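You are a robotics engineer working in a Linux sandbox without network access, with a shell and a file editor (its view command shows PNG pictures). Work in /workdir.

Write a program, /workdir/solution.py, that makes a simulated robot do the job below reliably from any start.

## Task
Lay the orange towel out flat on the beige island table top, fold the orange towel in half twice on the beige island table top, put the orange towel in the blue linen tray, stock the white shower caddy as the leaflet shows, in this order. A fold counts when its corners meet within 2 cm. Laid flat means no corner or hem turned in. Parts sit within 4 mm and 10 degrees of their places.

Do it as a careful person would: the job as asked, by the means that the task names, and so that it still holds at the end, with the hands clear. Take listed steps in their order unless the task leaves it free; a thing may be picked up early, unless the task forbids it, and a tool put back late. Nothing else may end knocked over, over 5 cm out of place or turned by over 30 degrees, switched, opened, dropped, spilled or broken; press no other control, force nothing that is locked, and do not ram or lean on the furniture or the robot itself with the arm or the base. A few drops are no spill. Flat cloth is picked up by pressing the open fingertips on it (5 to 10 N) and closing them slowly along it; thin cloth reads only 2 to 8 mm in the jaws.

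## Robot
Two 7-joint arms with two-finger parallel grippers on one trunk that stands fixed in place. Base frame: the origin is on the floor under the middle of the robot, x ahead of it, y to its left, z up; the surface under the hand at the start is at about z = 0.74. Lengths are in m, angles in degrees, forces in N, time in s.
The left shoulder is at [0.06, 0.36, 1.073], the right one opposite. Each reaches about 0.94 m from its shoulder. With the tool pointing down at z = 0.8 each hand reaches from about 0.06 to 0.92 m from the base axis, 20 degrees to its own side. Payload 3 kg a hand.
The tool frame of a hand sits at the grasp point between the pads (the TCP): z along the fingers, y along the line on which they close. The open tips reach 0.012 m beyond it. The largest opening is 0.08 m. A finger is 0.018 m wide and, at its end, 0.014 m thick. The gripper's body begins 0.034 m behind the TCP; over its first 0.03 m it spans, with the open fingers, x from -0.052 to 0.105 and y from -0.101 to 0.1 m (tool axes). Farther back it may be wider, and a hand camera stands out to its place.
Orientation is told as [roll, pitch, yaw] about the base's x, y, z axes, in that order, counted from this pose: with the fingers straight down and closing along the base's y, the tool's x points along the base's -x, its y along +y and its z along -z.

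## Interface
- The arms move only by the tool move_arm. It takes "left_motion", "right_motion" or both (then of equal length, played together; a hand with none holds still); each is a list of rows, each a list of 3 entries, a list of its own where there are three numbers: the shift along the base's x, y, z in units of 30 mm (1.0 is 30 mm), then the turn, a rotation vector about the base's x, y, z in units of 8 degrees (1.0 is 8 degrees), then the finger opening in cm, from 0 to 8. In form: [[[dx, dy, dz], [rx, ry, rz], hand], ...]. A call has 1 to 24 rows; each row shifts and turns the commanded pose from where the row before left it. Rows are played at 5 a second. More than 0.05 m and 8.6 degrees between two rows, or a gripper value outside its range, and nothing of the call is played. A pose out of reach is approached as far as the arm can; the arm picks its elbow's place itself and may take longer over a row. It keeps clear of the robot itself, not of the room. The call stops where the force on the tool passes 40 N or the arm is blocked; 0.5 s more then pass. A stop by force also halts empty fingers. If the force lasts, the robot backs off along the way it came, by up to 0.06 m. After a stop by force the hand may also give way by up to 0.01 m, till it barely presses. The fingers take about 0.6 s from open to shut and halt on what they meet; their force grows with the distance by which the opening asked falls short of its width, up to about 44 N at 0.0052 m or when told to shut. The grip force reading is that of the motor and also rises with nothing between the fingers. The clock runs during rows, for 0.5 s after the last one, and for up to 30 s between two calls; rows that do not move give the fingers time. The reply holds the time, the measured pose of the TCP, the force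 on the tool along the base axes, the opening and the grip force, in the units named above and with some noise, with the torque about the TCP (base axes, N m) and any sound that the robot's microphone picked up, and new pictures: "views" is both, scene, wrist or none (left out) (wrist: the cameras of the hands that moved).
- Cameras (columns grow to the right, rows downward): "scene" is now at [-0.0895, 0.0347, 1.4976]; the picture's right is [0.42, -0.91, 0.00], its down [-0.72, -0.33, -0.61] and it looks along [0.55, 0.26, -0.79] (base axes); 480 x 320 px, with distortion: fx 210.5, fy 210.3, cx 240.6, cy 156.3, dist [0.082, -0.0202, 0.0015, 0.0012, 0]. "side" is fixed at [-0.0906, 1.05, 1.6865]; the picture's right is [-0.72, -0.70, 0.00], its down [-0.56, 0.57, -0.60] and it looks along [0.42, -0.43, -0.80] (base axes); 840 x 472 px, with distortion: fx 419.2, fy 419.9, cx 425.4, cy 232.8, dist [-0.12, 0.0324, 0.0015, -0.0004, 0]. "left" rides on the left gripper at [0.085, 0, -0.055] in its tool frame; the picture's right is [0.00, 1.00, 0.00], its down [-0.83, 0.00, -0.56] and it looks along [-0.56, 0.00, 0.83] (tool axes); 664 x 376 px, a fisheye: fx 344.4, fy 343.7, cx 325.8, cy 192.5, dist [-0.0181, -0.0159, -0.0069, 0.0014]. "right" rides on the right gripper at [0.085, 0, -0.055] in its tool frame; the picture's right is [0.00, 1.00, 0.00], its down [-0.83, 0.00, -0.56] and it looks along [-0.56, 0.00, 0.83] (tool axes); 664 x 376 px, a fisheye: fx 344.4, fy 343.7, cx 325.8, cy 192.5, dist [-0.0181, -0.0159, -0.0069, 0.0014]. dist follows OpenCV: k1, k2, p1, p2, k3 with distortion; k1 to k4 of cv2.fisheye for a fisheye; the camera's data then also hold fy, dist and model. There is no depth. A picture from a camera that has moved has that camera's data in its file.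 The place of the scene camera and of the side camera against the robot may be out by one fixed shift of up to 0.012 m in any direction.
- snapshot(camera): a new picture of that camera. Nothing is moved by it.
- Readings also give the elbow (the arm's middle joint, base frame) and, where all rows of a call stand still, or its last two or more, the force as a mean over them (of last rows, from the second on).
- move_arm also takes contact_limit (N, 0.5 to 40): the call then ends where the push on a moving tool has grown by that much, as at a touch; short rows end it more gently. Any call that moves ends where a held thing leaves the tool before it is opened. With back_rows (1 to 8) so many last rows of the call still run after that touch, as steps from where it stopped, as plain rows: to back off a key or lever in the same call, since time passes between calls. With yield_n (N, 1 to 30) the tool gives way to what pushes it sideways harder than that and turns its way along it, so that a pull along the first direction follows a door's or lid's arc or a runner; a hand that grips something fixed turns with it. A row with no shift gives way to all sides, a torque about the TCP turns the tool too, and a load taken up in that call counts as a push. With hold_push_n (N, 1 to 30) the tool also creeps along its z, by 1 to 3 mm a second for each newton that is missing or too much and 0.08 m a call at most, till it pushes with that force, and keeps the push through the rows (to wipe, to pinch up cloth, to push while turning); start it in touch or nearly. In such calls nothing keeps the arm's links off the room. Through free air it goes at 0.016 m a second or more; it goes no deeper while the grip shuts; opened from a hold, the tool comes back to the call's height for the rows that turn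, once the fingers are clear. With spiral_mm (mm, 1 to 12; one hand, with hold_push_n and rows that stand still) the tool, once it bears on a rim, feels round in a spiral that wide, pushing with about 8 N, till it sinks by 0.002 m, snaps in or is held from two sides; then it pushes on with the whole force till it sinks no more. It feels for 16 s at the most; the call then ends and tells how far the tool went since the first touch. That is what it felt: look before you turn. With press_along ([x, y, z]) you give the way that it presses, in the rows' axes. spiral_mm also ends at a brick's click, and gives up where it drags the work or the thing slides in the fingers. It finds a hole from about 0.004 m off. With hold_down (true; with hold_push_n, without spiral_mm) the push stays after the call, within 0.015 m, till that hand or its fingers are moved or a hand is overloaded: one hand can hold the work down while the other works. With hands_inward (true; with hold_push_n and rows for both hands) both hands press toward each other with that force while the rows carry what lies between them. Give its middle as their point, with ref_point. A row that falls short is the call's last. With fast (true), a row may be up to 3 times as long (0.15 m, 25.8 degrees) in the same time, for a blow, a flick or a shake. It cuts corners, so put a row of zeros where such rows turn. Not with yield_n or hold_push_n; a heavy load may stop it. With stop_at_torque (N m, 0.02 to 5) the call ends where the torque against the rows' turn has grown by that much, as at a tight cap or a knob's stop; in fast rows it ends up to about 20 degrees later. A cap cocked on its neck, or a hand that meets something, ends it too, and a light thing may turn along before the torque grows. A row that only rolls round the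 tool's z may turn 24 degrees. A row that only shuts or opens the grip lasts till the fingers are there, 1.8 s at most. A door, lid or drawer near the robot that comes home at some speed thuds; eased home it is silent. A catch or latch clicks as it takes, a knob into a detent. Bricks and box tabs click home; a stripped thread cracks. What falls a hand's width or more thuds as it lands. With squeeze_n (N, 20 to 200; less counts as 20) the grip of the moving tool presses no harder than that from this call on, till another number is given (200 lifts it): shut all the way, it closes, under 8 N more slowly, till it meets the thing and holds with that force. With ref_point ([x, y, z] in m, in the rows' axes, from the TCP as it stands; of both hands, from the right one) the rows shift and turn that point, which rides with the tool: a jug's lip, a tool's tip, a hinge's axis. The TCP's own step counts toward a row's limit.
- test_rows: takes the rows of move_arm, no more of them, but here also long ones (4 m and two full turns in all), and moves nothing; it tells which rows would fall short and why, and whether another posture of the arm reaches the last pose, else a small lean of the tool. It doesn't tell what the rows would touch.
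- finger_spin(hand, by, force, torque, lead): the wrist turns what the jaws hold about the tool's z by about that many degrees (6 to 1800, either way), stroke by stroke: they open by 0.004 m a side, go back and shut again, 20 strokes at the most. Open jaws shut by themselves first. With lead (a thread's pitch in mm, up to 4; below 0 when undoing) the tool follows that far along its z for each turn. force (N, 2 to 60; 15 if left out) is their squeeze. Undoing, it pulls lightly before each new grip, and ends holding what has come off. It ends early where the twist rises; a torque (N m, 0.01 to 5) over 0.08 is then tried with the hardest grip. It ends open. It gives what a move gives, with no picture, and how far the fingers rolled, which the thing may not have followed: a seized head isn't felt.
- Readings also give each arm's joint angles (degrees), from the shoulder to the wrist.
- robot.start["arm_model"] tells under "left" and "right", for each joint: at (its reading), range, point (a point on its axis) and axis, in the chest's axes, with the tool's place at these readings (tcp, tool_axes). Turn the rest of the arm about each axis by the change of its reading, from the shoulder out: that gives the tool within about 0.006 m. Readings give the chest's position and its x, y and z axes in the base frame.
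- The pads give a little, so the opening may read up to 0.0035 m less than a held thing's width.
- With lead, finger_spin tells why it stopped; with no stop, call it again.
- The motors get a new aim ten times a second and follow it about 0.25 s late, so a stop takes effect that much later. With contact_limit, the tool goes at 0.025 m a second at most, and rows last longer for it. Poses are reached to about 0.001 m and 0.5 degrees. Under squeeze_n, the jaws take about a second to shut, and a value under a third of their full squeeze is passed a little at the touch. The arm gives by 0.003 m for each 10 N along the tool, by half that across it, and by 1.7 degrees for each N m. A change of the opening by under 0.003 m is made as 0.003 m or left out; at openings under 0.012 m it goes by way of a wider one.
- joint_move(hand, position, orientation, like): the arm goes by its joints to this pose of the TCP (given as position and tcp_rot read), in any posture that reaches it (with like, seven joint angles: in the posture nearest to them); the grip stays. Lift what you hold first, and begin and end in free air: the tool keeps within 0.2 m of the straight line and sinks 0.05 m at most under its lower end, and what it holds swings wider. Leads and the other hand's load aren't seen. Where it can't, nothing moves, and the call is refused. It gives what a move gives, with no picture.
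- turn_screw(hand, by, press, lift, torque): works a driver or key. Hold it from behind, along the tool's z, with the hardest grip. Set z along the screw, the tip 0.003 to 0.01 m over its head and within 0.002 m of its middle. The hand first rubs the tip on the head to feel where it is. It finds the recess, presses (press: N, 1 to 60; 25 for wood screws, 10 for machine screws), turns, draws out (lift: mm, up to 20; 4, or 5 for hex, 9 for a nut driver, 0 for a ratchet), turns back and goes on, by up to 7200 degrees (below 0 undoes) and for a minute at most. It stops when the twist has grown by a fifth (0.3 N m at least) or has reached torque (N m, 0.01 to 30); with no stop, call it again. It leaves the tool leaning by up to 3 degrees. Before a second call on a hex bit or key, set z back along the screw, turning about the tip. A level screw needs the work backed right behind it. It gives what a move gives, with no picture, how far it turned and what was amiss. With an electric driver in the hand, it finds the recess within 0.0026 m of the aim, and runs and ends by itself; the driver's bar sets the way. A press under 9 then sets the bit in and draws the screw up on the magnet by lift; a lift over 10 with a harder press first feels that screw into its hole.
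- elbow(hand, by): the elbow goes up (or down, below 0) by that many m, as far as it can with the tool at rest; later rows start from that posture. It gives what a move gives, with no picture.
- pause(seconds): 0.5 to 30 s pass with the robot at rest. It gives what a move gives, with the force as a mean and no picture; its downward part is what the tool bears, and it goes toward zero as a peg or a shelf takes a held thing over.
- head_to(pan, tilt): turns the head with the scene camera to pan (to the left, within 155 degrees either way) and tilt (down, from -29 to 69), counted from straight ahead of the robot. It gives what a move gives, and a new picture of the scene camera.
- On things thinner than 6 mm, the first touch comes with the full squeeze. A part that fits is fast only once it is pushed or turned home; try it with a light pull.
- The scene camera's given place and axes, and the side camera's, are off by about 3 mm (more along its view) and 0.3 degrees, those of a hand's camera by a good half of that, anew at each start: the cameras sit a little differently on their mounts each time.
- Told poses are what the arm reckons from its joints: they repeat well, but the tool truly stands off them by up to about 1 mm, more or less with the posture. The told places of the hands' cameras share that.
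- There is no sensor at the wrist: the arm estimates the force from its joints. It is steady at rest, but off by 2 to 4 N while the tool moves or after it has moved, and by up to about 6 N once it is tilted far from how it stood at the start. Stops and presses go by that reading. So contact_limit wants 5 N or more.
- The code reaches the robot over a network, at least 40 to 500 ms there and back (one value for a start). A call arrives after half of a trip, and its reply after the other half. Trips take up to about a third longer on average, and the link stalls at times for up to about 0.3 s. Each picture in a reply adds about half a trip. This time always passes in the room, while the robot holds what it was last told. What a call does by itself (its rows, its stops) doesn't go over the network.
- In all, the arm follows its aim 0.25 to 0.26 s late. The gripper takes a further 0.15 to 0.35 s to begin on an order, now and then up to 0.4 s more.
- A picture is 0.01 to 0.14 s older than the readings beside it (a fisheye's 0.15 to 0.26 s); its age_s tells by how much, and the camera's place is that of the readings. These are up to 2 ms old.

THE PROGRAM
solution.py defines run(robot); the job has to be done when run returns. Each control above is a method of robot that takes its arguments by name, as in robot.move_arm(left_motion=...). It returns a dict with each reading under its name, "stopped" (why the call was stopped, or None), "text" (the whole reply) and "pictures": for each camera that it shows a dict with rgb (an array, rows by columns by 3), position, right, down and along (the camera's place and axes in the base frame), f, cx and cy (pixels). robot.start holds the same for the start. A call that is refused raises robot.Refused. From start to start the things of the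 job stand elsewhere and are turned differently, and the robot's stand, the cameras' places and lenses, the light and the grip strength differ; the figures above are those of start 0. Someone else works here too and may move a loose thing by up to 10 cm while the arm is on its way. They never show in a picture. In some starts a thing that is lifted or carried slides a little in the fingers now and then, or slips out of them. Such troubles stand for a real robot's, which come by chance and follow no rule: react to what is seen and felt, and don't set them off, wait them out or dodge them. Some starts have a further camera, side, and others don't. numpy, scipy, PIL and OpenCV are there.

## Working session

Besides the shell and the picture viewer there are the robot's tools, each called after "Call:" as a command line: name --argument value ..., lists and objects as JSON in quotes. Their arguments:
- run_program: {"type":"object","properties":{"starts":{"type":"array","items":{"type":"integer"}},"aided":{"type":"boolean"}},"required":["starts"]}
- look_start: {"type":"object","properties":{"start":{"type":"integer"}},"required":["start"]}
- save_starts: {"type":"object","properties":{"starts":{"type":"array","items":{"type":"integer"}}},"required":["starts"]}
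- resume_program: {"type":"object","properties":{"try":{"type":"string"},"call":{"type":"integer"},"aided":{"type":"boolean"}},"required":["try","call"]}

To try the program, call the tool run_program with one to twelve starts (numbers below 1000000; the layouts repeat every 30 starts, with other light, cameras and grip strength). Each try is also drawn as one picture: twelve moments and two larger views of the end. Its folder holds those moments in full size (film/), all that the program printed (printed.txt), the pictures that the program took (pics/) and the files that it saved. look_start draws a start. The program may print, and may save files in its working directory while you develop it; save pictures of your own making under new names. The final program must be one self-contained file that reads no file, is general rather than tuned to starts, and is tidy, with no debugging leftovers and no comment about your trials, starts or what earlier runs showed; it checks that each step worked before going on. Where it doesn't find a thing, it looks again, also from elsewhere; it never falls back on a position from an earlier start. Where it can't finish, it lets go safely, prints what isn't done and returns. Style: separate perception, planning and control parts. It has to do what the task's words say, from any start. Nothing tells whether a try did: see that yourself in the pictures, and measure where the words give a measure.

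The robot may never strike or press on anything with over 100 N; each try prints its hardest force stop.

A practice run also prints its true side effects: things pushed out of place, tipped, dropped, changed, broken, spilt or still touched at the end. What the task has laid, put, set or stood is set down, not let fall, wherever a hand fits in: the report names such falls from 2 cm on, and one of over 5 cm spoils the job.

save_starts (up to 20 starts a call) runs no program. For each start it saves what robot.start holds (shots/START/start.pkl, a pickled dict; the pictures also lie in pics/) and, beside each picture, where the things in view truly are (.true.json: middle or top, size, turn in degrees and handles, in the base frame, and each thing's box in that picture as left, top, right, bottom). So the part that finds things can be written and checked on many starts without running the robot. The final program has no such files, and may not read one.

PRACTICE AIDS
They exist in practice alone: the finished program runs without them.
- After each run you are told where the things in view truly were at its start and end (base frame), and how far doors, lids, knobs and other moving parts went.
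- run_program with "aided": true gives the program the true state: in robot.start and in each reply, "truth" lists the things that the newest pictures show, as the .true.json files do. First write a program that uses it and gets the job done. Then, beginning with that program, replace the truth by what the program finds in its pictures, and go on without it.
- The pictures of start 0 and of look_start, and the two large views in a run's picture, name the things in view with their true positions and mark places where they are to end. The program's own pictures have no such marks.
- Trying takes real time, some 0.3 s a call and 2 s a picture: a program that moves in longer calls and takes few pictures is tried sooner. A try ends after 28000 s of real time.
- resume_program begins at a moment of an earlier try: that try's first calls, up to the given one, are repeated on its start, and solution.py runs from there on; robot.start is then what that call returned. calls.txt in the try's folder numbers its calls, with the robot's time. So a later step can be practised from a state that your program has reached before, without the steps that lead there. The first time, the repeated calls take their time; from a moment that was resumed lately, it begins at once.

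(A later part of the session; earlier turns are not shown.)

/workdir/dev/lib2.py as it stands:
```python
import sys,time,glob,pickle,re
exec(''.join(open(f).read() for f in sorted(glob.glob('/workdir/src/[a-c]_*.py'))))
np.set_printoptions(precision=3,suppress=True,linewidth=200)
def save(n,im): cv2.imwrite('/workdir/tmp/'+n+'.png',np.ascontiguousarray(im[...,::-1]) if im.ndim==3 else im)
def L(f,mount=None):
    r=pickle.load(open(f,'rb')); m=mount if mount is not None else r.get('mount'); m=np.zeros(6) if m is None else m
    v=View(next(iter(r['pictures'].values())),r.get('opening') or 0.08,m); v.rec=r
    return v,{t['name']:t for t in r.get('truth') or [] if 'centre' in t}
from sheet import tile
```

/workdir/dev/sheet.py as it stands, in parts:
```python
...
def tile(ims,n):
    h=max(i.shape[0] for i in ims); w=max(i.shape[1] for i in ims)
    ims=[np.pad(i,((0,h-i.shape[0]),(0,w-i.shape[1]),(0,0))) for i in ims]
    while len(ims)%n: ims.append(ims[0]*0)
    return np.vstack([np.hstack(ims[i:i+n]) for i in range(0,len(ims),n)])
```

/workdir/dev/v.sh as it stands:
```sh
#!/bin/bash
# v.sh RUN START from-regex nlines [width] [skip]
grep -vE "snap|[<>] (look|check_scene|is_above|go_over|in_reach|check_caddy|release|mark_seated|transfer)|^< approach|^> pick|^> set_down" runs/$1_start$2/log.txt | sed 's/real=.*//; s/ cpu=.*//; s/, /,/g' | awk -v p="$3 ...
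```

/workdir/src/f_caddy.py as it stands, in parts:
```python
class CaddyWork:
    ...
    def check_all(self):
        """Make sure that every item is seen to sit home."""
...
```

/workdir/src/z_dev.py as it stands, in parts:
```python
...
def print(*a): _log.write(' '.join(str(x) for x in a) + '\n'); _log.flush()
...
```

```bash
cd /workdir && dev/v.sh 042 125 '> approach T.green' 14 200 2; dev/v.sh 042 121 '> approach T.purple' 9 200;  dev/v.sh 042 146 '> insert pink' 22 200 | tail -14; cd dev; python - <<'E'
from lib2 import *
from sheet import *
fs=sorted(glob.glob('/workdir/runs/042_start138/snap*check_all.pkl'))[:2]+sorted(glob.glob('/workdir/runs/042_start146/snap*c_survey.pkl'))[6:12]
l=open('/workdir/runs/042_start125/log.txt').read(); n=re.findall(r'(\d+) snap left c_look\n(?:[<>].*\n)*= held_pose green None',l); fs+=[f'/workdir/runs/042_start125/snap_{int(n[0]):03d}_left_c_look.pkl']
save('a',tile([cv2.resize(L(f)[0].rgb[::-1,::-1],(520,294)) for f in fs],3))
E
```

```text
> approach T(green c=1.0 G([ 0.   0.  46.5] w=24) pick=[0.6034,0.4881,0.834][0,0,-30] drop=[0.6342,0.7617,0.85][0,0,-30]) [15] 
  90 t=144 m  l: [0.6027,0.5037,0.9075] [0.1,-11.9,-90.2] F[-1.3,0.2,1.1] o=0.0798 j=[-28,17,11,122,12,46,-116] 
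  91 t=145 m  l: [0.6027,0.5037,0.9074] [0.1,-11.9,-90.1] F[-1.3,0.2,1.1] o=0.0798 j=[-28,17,11,122,12,46,-116] 
  93 t=148 m  l: [0.6039,0.4868,0.8753] [0.1,-0.1,-29.6] F[-0.6,0.1,0.7] o=0.0359 j=[-13,19,0,126,0,36,-43] 
  94 t=149 m  l: [0.6036,0.4869,0.8748] [0.0,-0.1,-29.7] F[-0.5,0.4,0.1] o=0.0359 j=[-13,19,0,126,0,36,-43] 
= refine_item green P([0.6039,0.4877,0.7875] z=[0.0,-0.0,1.0] x=-74.3) vs true [ 0.9 -1.3  0.5] t0 y-39.0
  96 t=150 m  l: [0.6042,0.4874,0.8668] [0.0,-0.1,-29.2] F[-0.3,0.0,1.4] o=0.0359 j=[-13,20,0,126,0,35,-42] 
  97 t=152 m {'contact_limit': 7} l: [0.6044,0.4876,0.8334] [0.0,-0.1,-29.2] F[-0.1,1.1,-0.3] o=0.0359 j=[-13,24,0,125,0,31,-42] 
  98 t=153 m  l: [0.6043,0.4875,0.8335] [0.0,-0.1,-29.2] F[-0.1,0.9,-0.2] o=0.0241 j=[-13,24,0,125,0,31,-42] 
  99 t=156 m  l: [0.6335,0.7627,0.8982] [-0.2,0.3,-30.0] F[-0.5,0.6,-0.6] o=0.0239 j=[-31,38,-5,90,4,53,-67] 
  100 t=157 m  l: [0.6337,0.7624,0.8983] [-0.2,0.2,-30.0] F[-0.6,0.5,-0.5] o=0.0239 j=[-31,38,-5,90,4,53,-67] 
= held_pose green SLIP None
! set_down: the green shampoo bottle has shifted in the fingers
! transfer: the green shampoo bottle has shifted in the fingers
> approach T(purple c=13.3 G([-4.   0.  10.5] w=30) pick=[0.3353,0.5044,0.759][0,0,-93] drop=[0.3645,0.9051,0.759][0,0,-33]) [2] 
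  36 t=58 m  l: [0.3482,0.5204,0.8904] [0.0,-11.9,-153.0] F[-0.8,0.1,0.6] o=0.0801 j=[-42,-12,14,160,4,43,-184] 
  37 t=59 m  l: [0.3483,0.5204,0.8902] [0.0,-12.0,-153.0] F[-0.6,0.1,0.9] o=0.0801 j=[-42,-12,14,160,4,43,-184] 
  39 t=63 m  l: [0.3358,0.5043,0.8096] [0.1,0.0,-93.0] F[0.9,1.0,-0.4] o=0.042 j=[-52,2,23,171,-5,7,-117] 
  40 t=64 m  l: [0.3358,0.5042,0.8096] [0.2,0.0,-93.0] F[1.0,0.8,-0.5] o=0.042 j=[-52,2,23,171,-5,7,-117] 
= refine_item purple P([0.3367,0.5164,0.755] z=[-0.02,-1.0,0.0] x=-91.0) vs true [-0.3 -0.6  0. ] t90 y0.0
! approach: the hand has no room to take the purple deodorant bottle
! transfer: the hand has no room to take the purple deodorant bottle
Looking at the items anew: the hand has no room to take the purple deodorant bottle
> note_pocket pink P([0.6852,0.4024,0.7835] z=[0.01,-0.52,0.85] x=89.5) 0.0090 
< insert True
! transfer: the hand has no room to take the item
Looking at the items anew: the hand has no room to take the item
> let_go 
  153 t=223 m  l: [0.685,0.4334,0.92] [-0.9,-30.1,-90.0] F[1.3,-2.9,-1.0] o=0.0283 j=[-44,34,35,103,12,57,-110] 
> survey 
  154 t=224 m  r: [0.5693,-0.3762,1.0196] [-0.1,0.2,45.3] F[-0.2,-0.4,0.1] o=0.08 j=[2,-3,-4,130,0,53,-47] 
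  155 t=226 m  l: [0.6137,0.1163,0.9946] [0.2,-6.8,-74.9] F[1.0,0.1,0.7] o=0.0798 j=[-12,15,36,116,-5,48,-49] 
  156 t=227 m  l: [0.6137,0.1162,0.9943] [0.1,-7.0,-75.0] F[0.4,-0.6,0.5] o=0.0798 j=[-12,15,36,116,-4,48,-49] 
  158 t=230 m  l: [0.5814,0.4642,0.9941] [0.1,-7.0,-110.0] F[0.6,-1.6,0.4] o=0.0798 j=[-36,5,23,124,5,55,-126] 
  159 t=231 m  l: [0.5815,0.4639,0.994] [0.0,-6.8,-109.8] F[0.2,-0.7,-0.2] o=0.0798 j=[-36,5,23,124,5,55,-125] 
  161 t=233 m  l: [0.5587,0.3327,0.9945] [0.2,-6.9,-49.9] F[-0.7,-0.1,0.5] o=0.0798 j=[-27,-5,29,137,11,43,-56] 
  162 t=234 m  l: [0.5589,0.3327,0.9942] [0.1,-6.9,-50.2] F[-0.9,-0.7,0.2] o=0.0798 j=[-27,-5,29,137,11,43,-56] Traceback (most recent call last):
  File "<stdin>", line 4, in <module>
IndexError: list index out of range
```

View /workdir/tmp/a.png

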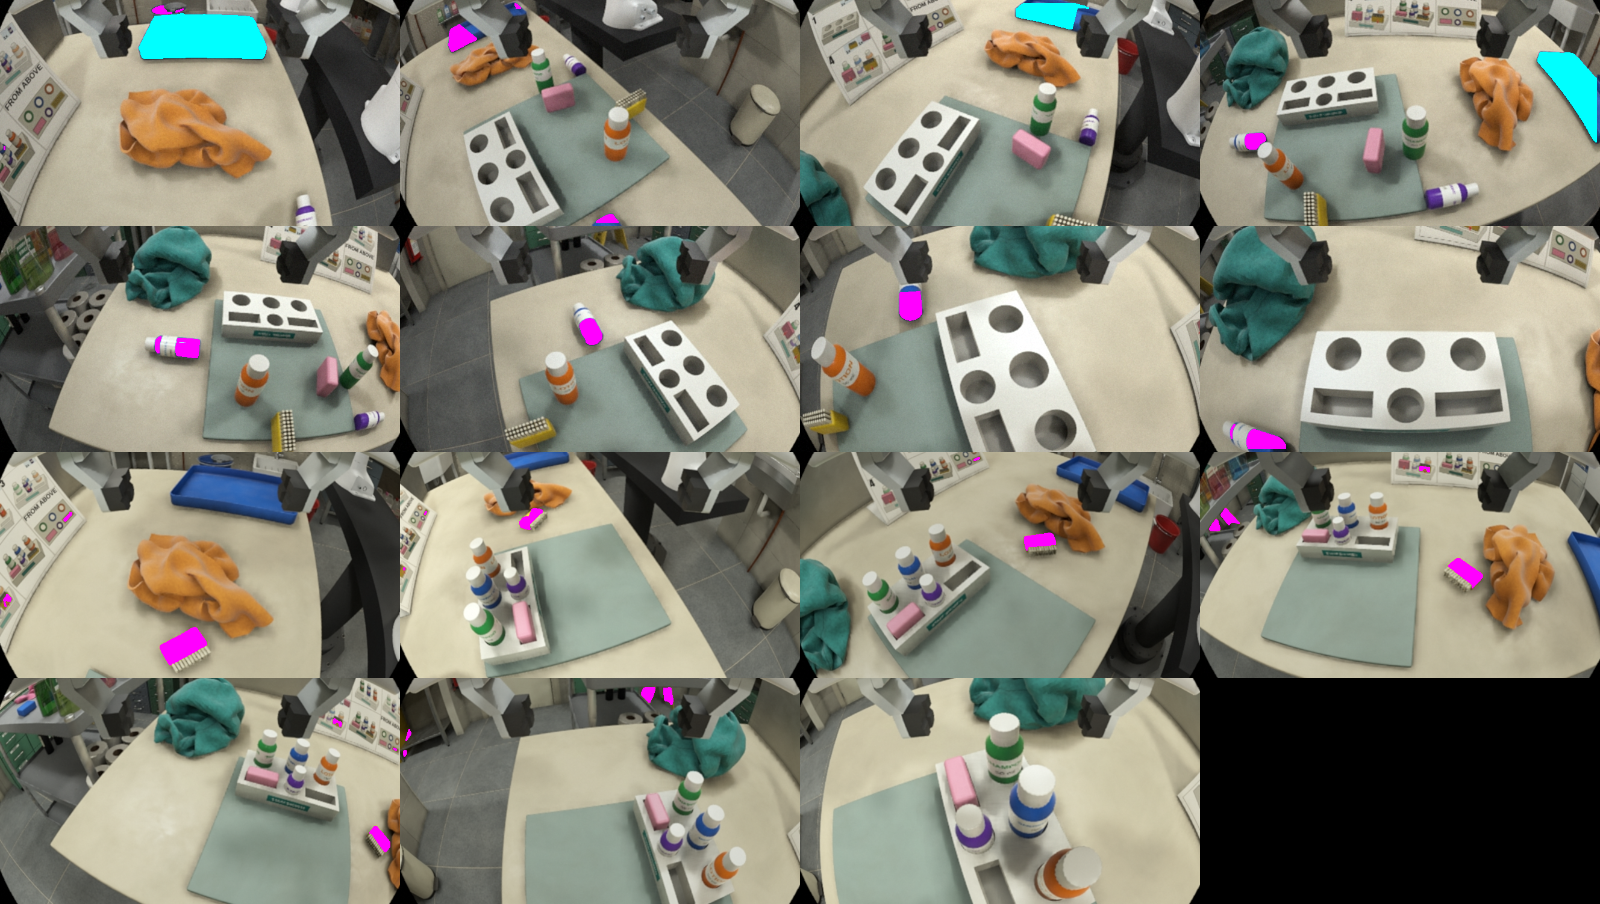

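```bash
cd /workdir/dev; grep -h "pose_in_pocket pink" ../runs/042_start146/log.txt | sed -n 2,3p; python - <<'E'
from lib2 import *
fs=sorted(glob.glob('/workdir/runs/042_start138/snap*check_all.pkl'))[:2]+sorted(glob.glob('/workdir/runs/042_start146/snap*c_survey.pkl'))[7:12]+sorted(glob.glob('/workdir/runs/042_start146/snap_15[0-3]*.pkl'))
fs+=['/workdir/runs/042_start125/snap_101_left_c_look.pkl']
print(L(fs[-1])[1]['green shampoo bottle'], L(fs[-1])[0].rec['reading']['left_position'])
save('a',tile([cv2.resize(L(f)[0].rgb[::-1,::-1],(500,283)) for f in fs],3))
E
```

```text
= pose_in_pocket pink h=4.5 z=[ 0.01 -0.52  0.85] vs true [-0.2 -0.6  0. ] t0 y-90.0 cpu=0.0
= pose_in_pocket pink h=0.7 z=[0.01 0.01 1.  ] vs true [-0.4 -0.1  0. ] t0 y-90.0 cpu=0.1
{'name': 'green shampoo bottle', 'centre': [0.632, 0.763, 0.848], 'size': [0.035, 0.035, 0.095], 'yaw': -39.0, 'tilt': 0, 'foot_top_z': [0.8, 0.896]} [0.6337, 0.7624, 0.8983]
```

View /workdir/tmp/a.png

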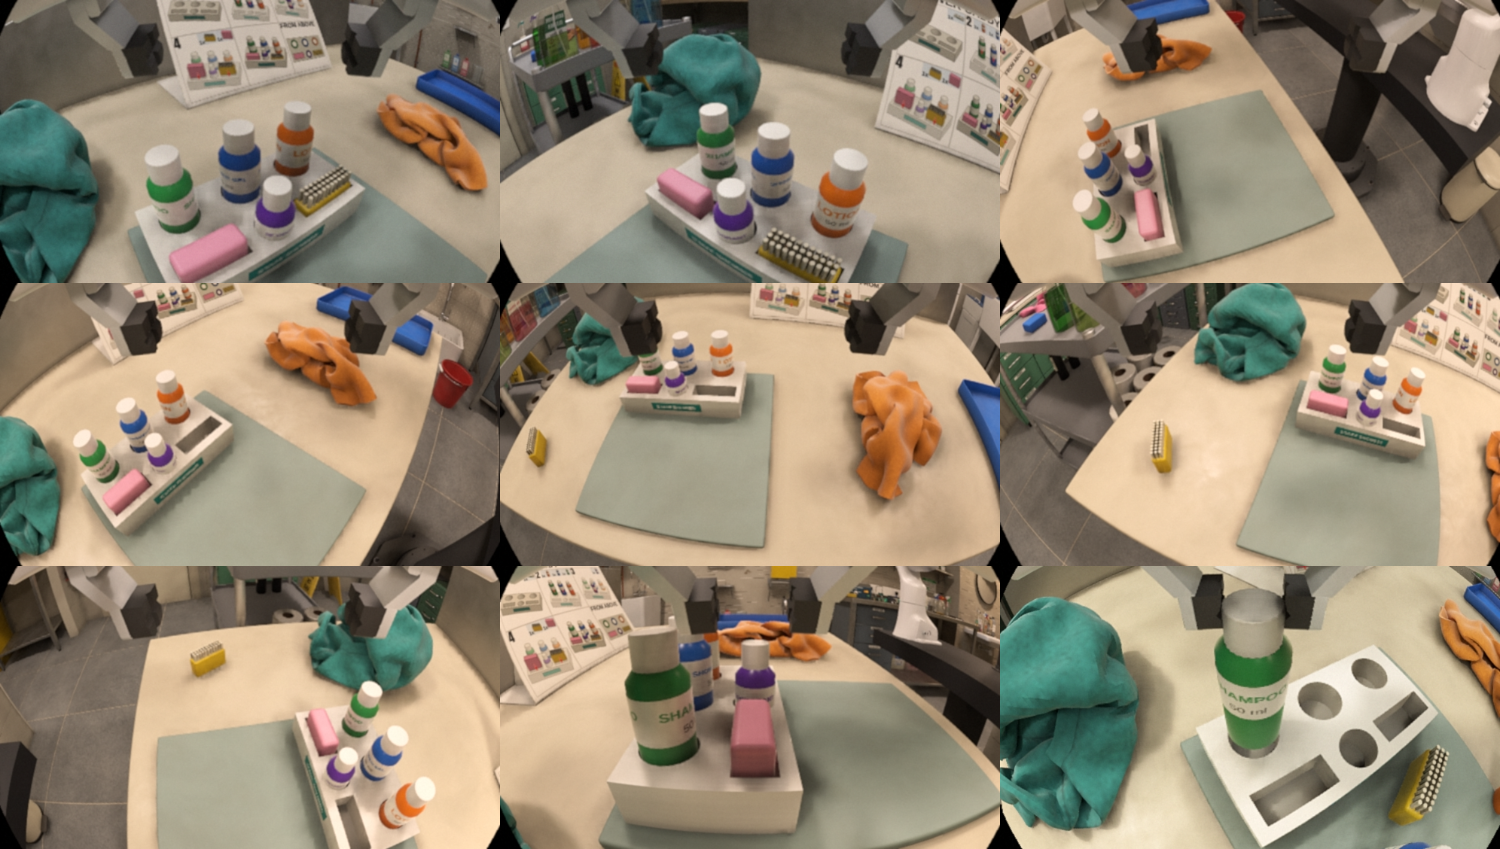

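```bash
cd /workdir; wc -l src/*.py; cat src/a_head.py
```

```text
   250 src/a_head.py
   609 src/b_see.py
   188 src/c_plan.py
   221 src/c_stock.py
   161 src/d_arms.py
   321 src/e_towel.py
   252 src/f_caddy.py
    19 src/g_run.py
    87 src/z_dev.py
  2108 total
"""Lay a towel flat, fold it twice, put it in the linen tray, then stock the shower caddy.

The file has four parts: what the things are like, perception (hand cameras only), planning (pure
geometry) and control (the arms, the skills and the job).  Lengths are in m, angles in degrees, and
places are in the robot's base frame.  A pose is a pair (position, rotation matrix).
"""
import functools
import itertools
from collections import namedtuple

import cv2
import numpy as np
from scipy import ndimage, optimize
from scipy.spatial.transform import Rotation

# ======================================================================================================
# The things of the job and basic geometry
# ======================================================================================================

LEFT, RIGHT = "left", "right"
X, Y, Z = np.eye(3)
TABLE_Z = 0.74
BOARD_SIZE = np.array([0.30, 0.26, 0.01])
BOARD_Z = TABLE_Z + BOARD_SIZE[2]
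TOWEL_LENGTH, TOWEL_WIDTH = 0.47, 0.30
TRAY_SIZE = np.array([0.33, 0.22])
TRAY_FLOOR_Z, TRAY_RIM_Z = TABLE_Z + 0.004, TABLE_Z + 0.035
CADDY_SIZE = np.array([0.098, 0.194, 0.034])
CADDY_TOP_Z = BOARD_Z + CADDY_SIZE[2]
POCKET_DEPTH = 0.028
POCKET_PLAY = 0.001


class Trouble(Exception):
    """A step did not work out; the message says what was seen or felt."""


def unit(vector):
    return np.asarray(vector, float) / (norm(vector)[..., None] + 1e-12)


def norm(vector):
    return np.sqrt(np.einsum("...i,...i", vector, vector))


def turn(vector):
    """Rotation matrix of a rotation vector in degrees."""
    return Rotation.from_rotvec(np.radians(vector)).as_matrix()


def turn_between(start, end):
    """Rotation vector, in degrees, that carries one rotation matrix into another."""
    return np.degrees(Rotation.from_matrix(end @ start.T).as_rotvec())


def heading(vector):
    return float(np.degrees(np.arctan2(vector[1], vector[0])))


def toward(angle):
    """Level unit vector with that heading."""
    return np.array([np.cos(np.radians(angle)), np.sin(np.radians(angle)), 0.0])


def wrap(angle, period=360.0):
    return (angle + period / 2) % period - period / 2


def at_height(point, z):
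    return np.array([point[0], point[1], z], float)


def tool(yaw=0.0, pitch=0.0, roll=0.0):
    """Rotation of the tool frame, from the angles in which the robot tells it."""
    return Rotation.from_euler("xyz", [roll, pitch, yaw], degrees=True).as_matrix() @ np.diag([-1.0, 1.0, -1.0])


def compose(outer, inner):
    """The pose, told in the frame of the outer one, in the frame that the outer one is told in."""
    return outer[0] + outer[1] @ inner[0], outer[1] @ inner[1]


def inverse(pose):
    return -pose[1].T @ pose[0], pose[1].T


def carried(points, pose):
    return points @ pose[1].T + pose[0]


def raised(pose, height):
    return pose[0] + Z * height, pose[1]


def lattice(*axes):
    return np.stack(np.meshgrid(*axes, indexing="ij"), -1)


class Solid:
    """A box, or a cylinder about its own z, given by its half sizes."""

    def __init__(self, centre, half, rotation=np.eye(3), round_=False):
        self.centre, self.half = np.asarray(centre, float), np.asarray(half, float)
        self.rotation, self.round = rotation, round_

    def placed(self, pose):
        return Solid(pose[0] + pose[1] @ self.centre, self.half, pose[1] @ self.rotation, self.round)

    def distance(self, points):
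        """Signed distance of the points from the surface."""
        x, y, z = np.abs(np.tensordot(self.rotation.T, points - self.centre, (1, -1)))
        x, y = (np.hypot(x, y) - self.half[0], -np.inf) if self.round else (x - self.half[0], y - self.half[1])
        z = z - self.half[2]
        outside = np.sqrt(np.maximum(x, 0) ** 2 + np.maximum(y, 0) ** 2 + np.maximum(z, 0) ** 2)
        return outside + np.minimum(np.maximum(np.maximum(x, y), z), 0)


def clearance(points, solids):
    """Distance of each point from the nearest of the solids."""
    nearest = np.full(points.shape[:-1], np.inf)
    for solid in solids:
        nearest = np.minimum(nearest, solid.distance(points))
    return nearest


def in_sight(points, eye, solids):
    """Which points have none of the solids between them and the eye."""
    seen, ways, lengths = np.ones(len(points), bool), unit(eye - points), norm(eye - points)
    for solid in solids:
        reach, ahead = norm(solid.half), ((solid.centre - points) * ways).sum(1)
        near = seen & (ahead > -reach) & (norm(points + ways * ahead[:, None] - solid.centre) < reach)
        if near.any():
            steps = np.arange(max(0.002, ahead[near].min() - reach), min(ahead[near].max() + reach, lengths.min()), 0.004)
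            seen[near] = (solid.distance(points[near, None] + ways[near, None] * steps[:, None]) > 0).all(1)
    return seen


def rings(profile, count=24):
    """Points of a body of revolution, from (z, radius) pairs."""
    return np.array([toward(a) * r + Z * z for z, r in profile for a in np.arange(count) * 360 / count])


class Item:
    """A thing for the caddy.  Its frame sits in its middle, z up as it stands, x along its long side."""

    round = False
    trim = ()

    def __init__(self, name, colour, size, pocket):
        self.name, self.colour, self.size, self.pocket = name, colour, np.array(size), np.array(pocket)
        self.height = size[2]

    def solids(self, pose):
        return [part.placed(pose) for part in self.parts]

    def reach_down(self, rotation):
        """How far the lowest point lies under the middle."""
        return -(self.skin @ rotation[2]).min()


class Bottle(Item):
    """A coloured cylinder with a shoulder, a white label round it and a white cap."""

    round = True
    rests = (np.eye(3), turn(90 * Y))
    symmetries = [turn(angle * Z) for angle in range(0, 360, 15)]

    def __init__(self, name, colour, width, height, cap, label, pocket):
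        super().__init__(name, colour, (width, width, height), pocket)
        radius, foot, top = width / 2, -height / 2, height / 2
        neck = top - cap[1]
        self.top_width = cap[0]
        self.trim = [Solid(Z * (top - cap[1] / 2), (cap[0] / 2, cap[0] / 2, cap[1] / 2), round_=True)]
        self.parts = self.trim + [Solid(Z * (foot + neck) / 2, (radius, radius, (neck - foot) / 2), round_=True)]
        self.hull = rings([(foot, radius - 0.002), (foot + 0.003, radius - 0.0002), (neck - 0.009, radius - 0.0002),
                           (neck, cap[0] / 2 + 0.001)])
        self.skin = np.vstack([self.hull, rings([(0, radius), (top, cap[0] / 2)])])
        low, high = foot + np.array(label)
        levels = (foot + 0.007, (foot + low) / 2, low - 0.004, low + 0.004, (low + high) / 2, high - 0.004, high + 0.004)
        self.spots = rings([(z, radius) for z in levels], 16)
        self.spot_normals = unit(self.spots * (1, 1, 0))
        self.spot_tinted = (self.spots[:, 2] < low) | (self.spots[:, 2] > high)


class Block(Item):
    """A coloured block with rounded edges that stands on a narrow side, perhaps with bristles on top."""

    rests = (np.eye(3), turn(90 * X), turn(90 * Y))

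    def __init__(self, name, colour, size, rounding, bristles, pocket):
        super().__init__(name, colour, size, pocket)
        self.bristles, self.top_width = bristles, size[1]
        body = Solid(-Z * bristles / 2, (self.size - Z * bristles) / 2)
        if bristles:
            self.trim = [Solid(Z * (size[2] - bristles) / 2, (size[0] / 2 - 0.002, size[1] / 2 - 0.002, bristles / 2))]
        self.parts = [*self.trim, body]
        self.symmetries = [turn(180 * axis) for axis in (0 * Z, Z, X, Y)[:2 if bristles else 4]]
        signs = lattice(*[(-1, 1)] * 3).reshape(-1, 3)
        bulges = unit(lattice(*[(0, 1)] * 3).reshape(-1, 3)[1:]) * rounding
        self.hull = (body.centre + signs[:, None] * (body.half - rounding + bulges)).reshape(-1, 3)
        self.skin = lattice(np.linspace(-1, 1, 5), (-1, 1), (-1, 0, 1)).reshape(-1, 3) * self.size / 2
        cells = lattice(*[(-1, -0.6, 0, 0.6, 1)] * 3).reshape(-1, 3)
        cells = cells[(np.abs(cells) == 1).sum(1) == 1]
        self.spots, self.spot_normals = body.centre + cells * body.half, np.trunc(cells)
        self.spot_tinted = np.ones(len(cells), bool)


# The leaflet's order.  Pockets are told from the caddy's middle: x to its back, y to its left.
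ITEMS = (
    Bottle("green shampoo bottle", "green", 0.035, 0.095, (0.0245, 0.017), (0.037, 0.064), (0.023, 0.062)),
    Bottle("blue shower gel bottle", "blue", 0.035, 0.095, (0.0245, 0.017), (0.037, 0.064), (0.023, 0.0)),
    Bottle("orange lotion bottle", "orange", 0.035, 0.095, (0.0245, 0.017), (0.037, 0.064), (0.023, -0.062)),
    Bottle("purple deodorant bottle", "purple", 0.030, 0.075, (0.021, 0.017), (0.016, 0.044), (-0.027, 0.0)),
    Block("pink soap bar", "pink", (0.056, 0.022, 0.046), 0.005, 0.0, (-0.027, 0.058)),
    Block("yellow nail brush", "yellow", (0.062, 0.020, 0.046), 0.004, 0.012, (-0.027, -0.058)),
)

CAMERA_PLACE = np.array([0.085, 0, -0.055])
CAMERA_AXES = np.array([[0, 1, 0], [-0.827, 0, -0.562], [-0.562, 0, 0.827]])


def frustum(*ends):
    """The corners, in the tool frame, of a part between two rectangles, each given as (z, x range, y range)."""
    return np.array([lattice(xs, ys, [z])[:, :, 0] for z, xs, ys in ends])


# A finger's pad, slope and root, with y counted outward from the pad's face.
FINGER = (frustum((0.012, (-0.009, 0.009), (0, 0.014)), (-0.007, (-0.009, 0.009), (0, 0.016))),
          frustum((-0.005, (-0.0105, 0.0105), (0.008, 0.016)), (-0.022, (-0.0105, 0.0105), (0.010, 0.027))),
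          frustum((-0.022, (-0.0105, 0.0105), (0.008, 0.027)), (-0.034, (-0.0105, 0.0105), (0.008, 0.027))))
# The gripper's nose, body and plug, the camera and its bracket; then the flange and the room for the wrist.
HAND = (frustum((-0.034, (-0.02, 0.02), (-0.1, 0.1)), (-0.05, (-0.032, 0.032), (-0.102, 0.102))),
        frustum((-0.05, (-0.032, 0.032), (-0.102, 0.102)), (-0.1, (-0.032, 0.032), (-0.102, 0.102))),
        frustum((-0.043, (-0.052, -0.03), (-0.02, 0.02)), (-0.1, (-0.052, -0.03), (-0.02, 0.02))),
        frustum((-0.04, (0.07, 0.105), (-0.025, 0.025)), (-0.09, (0.07, 0.115), (-0.025, 0.025))),
        frustum((-0.07, (0.03, 0.07), (-0.02, 0.02)), (-0.1, (0.03, 0.07), (-0.02, 0.02))))
WRIST = rings([(z, 0.056) for z in np.arange(-0.1, -0.17, -0.012)] + [(-0.17, 0.1), (-0.207, 0.138), (-0.24, 0.138)], 30)


def caddy_solid(caddy):
    """The caddy as a box; its pose is that of the middle of its top face."""
    return Solid(-Z * CADDY_SIZE[2] / 2, CADDY_SIZE / 2).placed(caddy)


def seat(item, caddy):
    """Pose of an item that sits home in its pocket."""
    local = at_height(item.pocket, item.height / 2 - POCKET_DEPTH)
    return caddy[0] + caddy[1] @ local, caddy[1] @ turn(90 * Z)
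```

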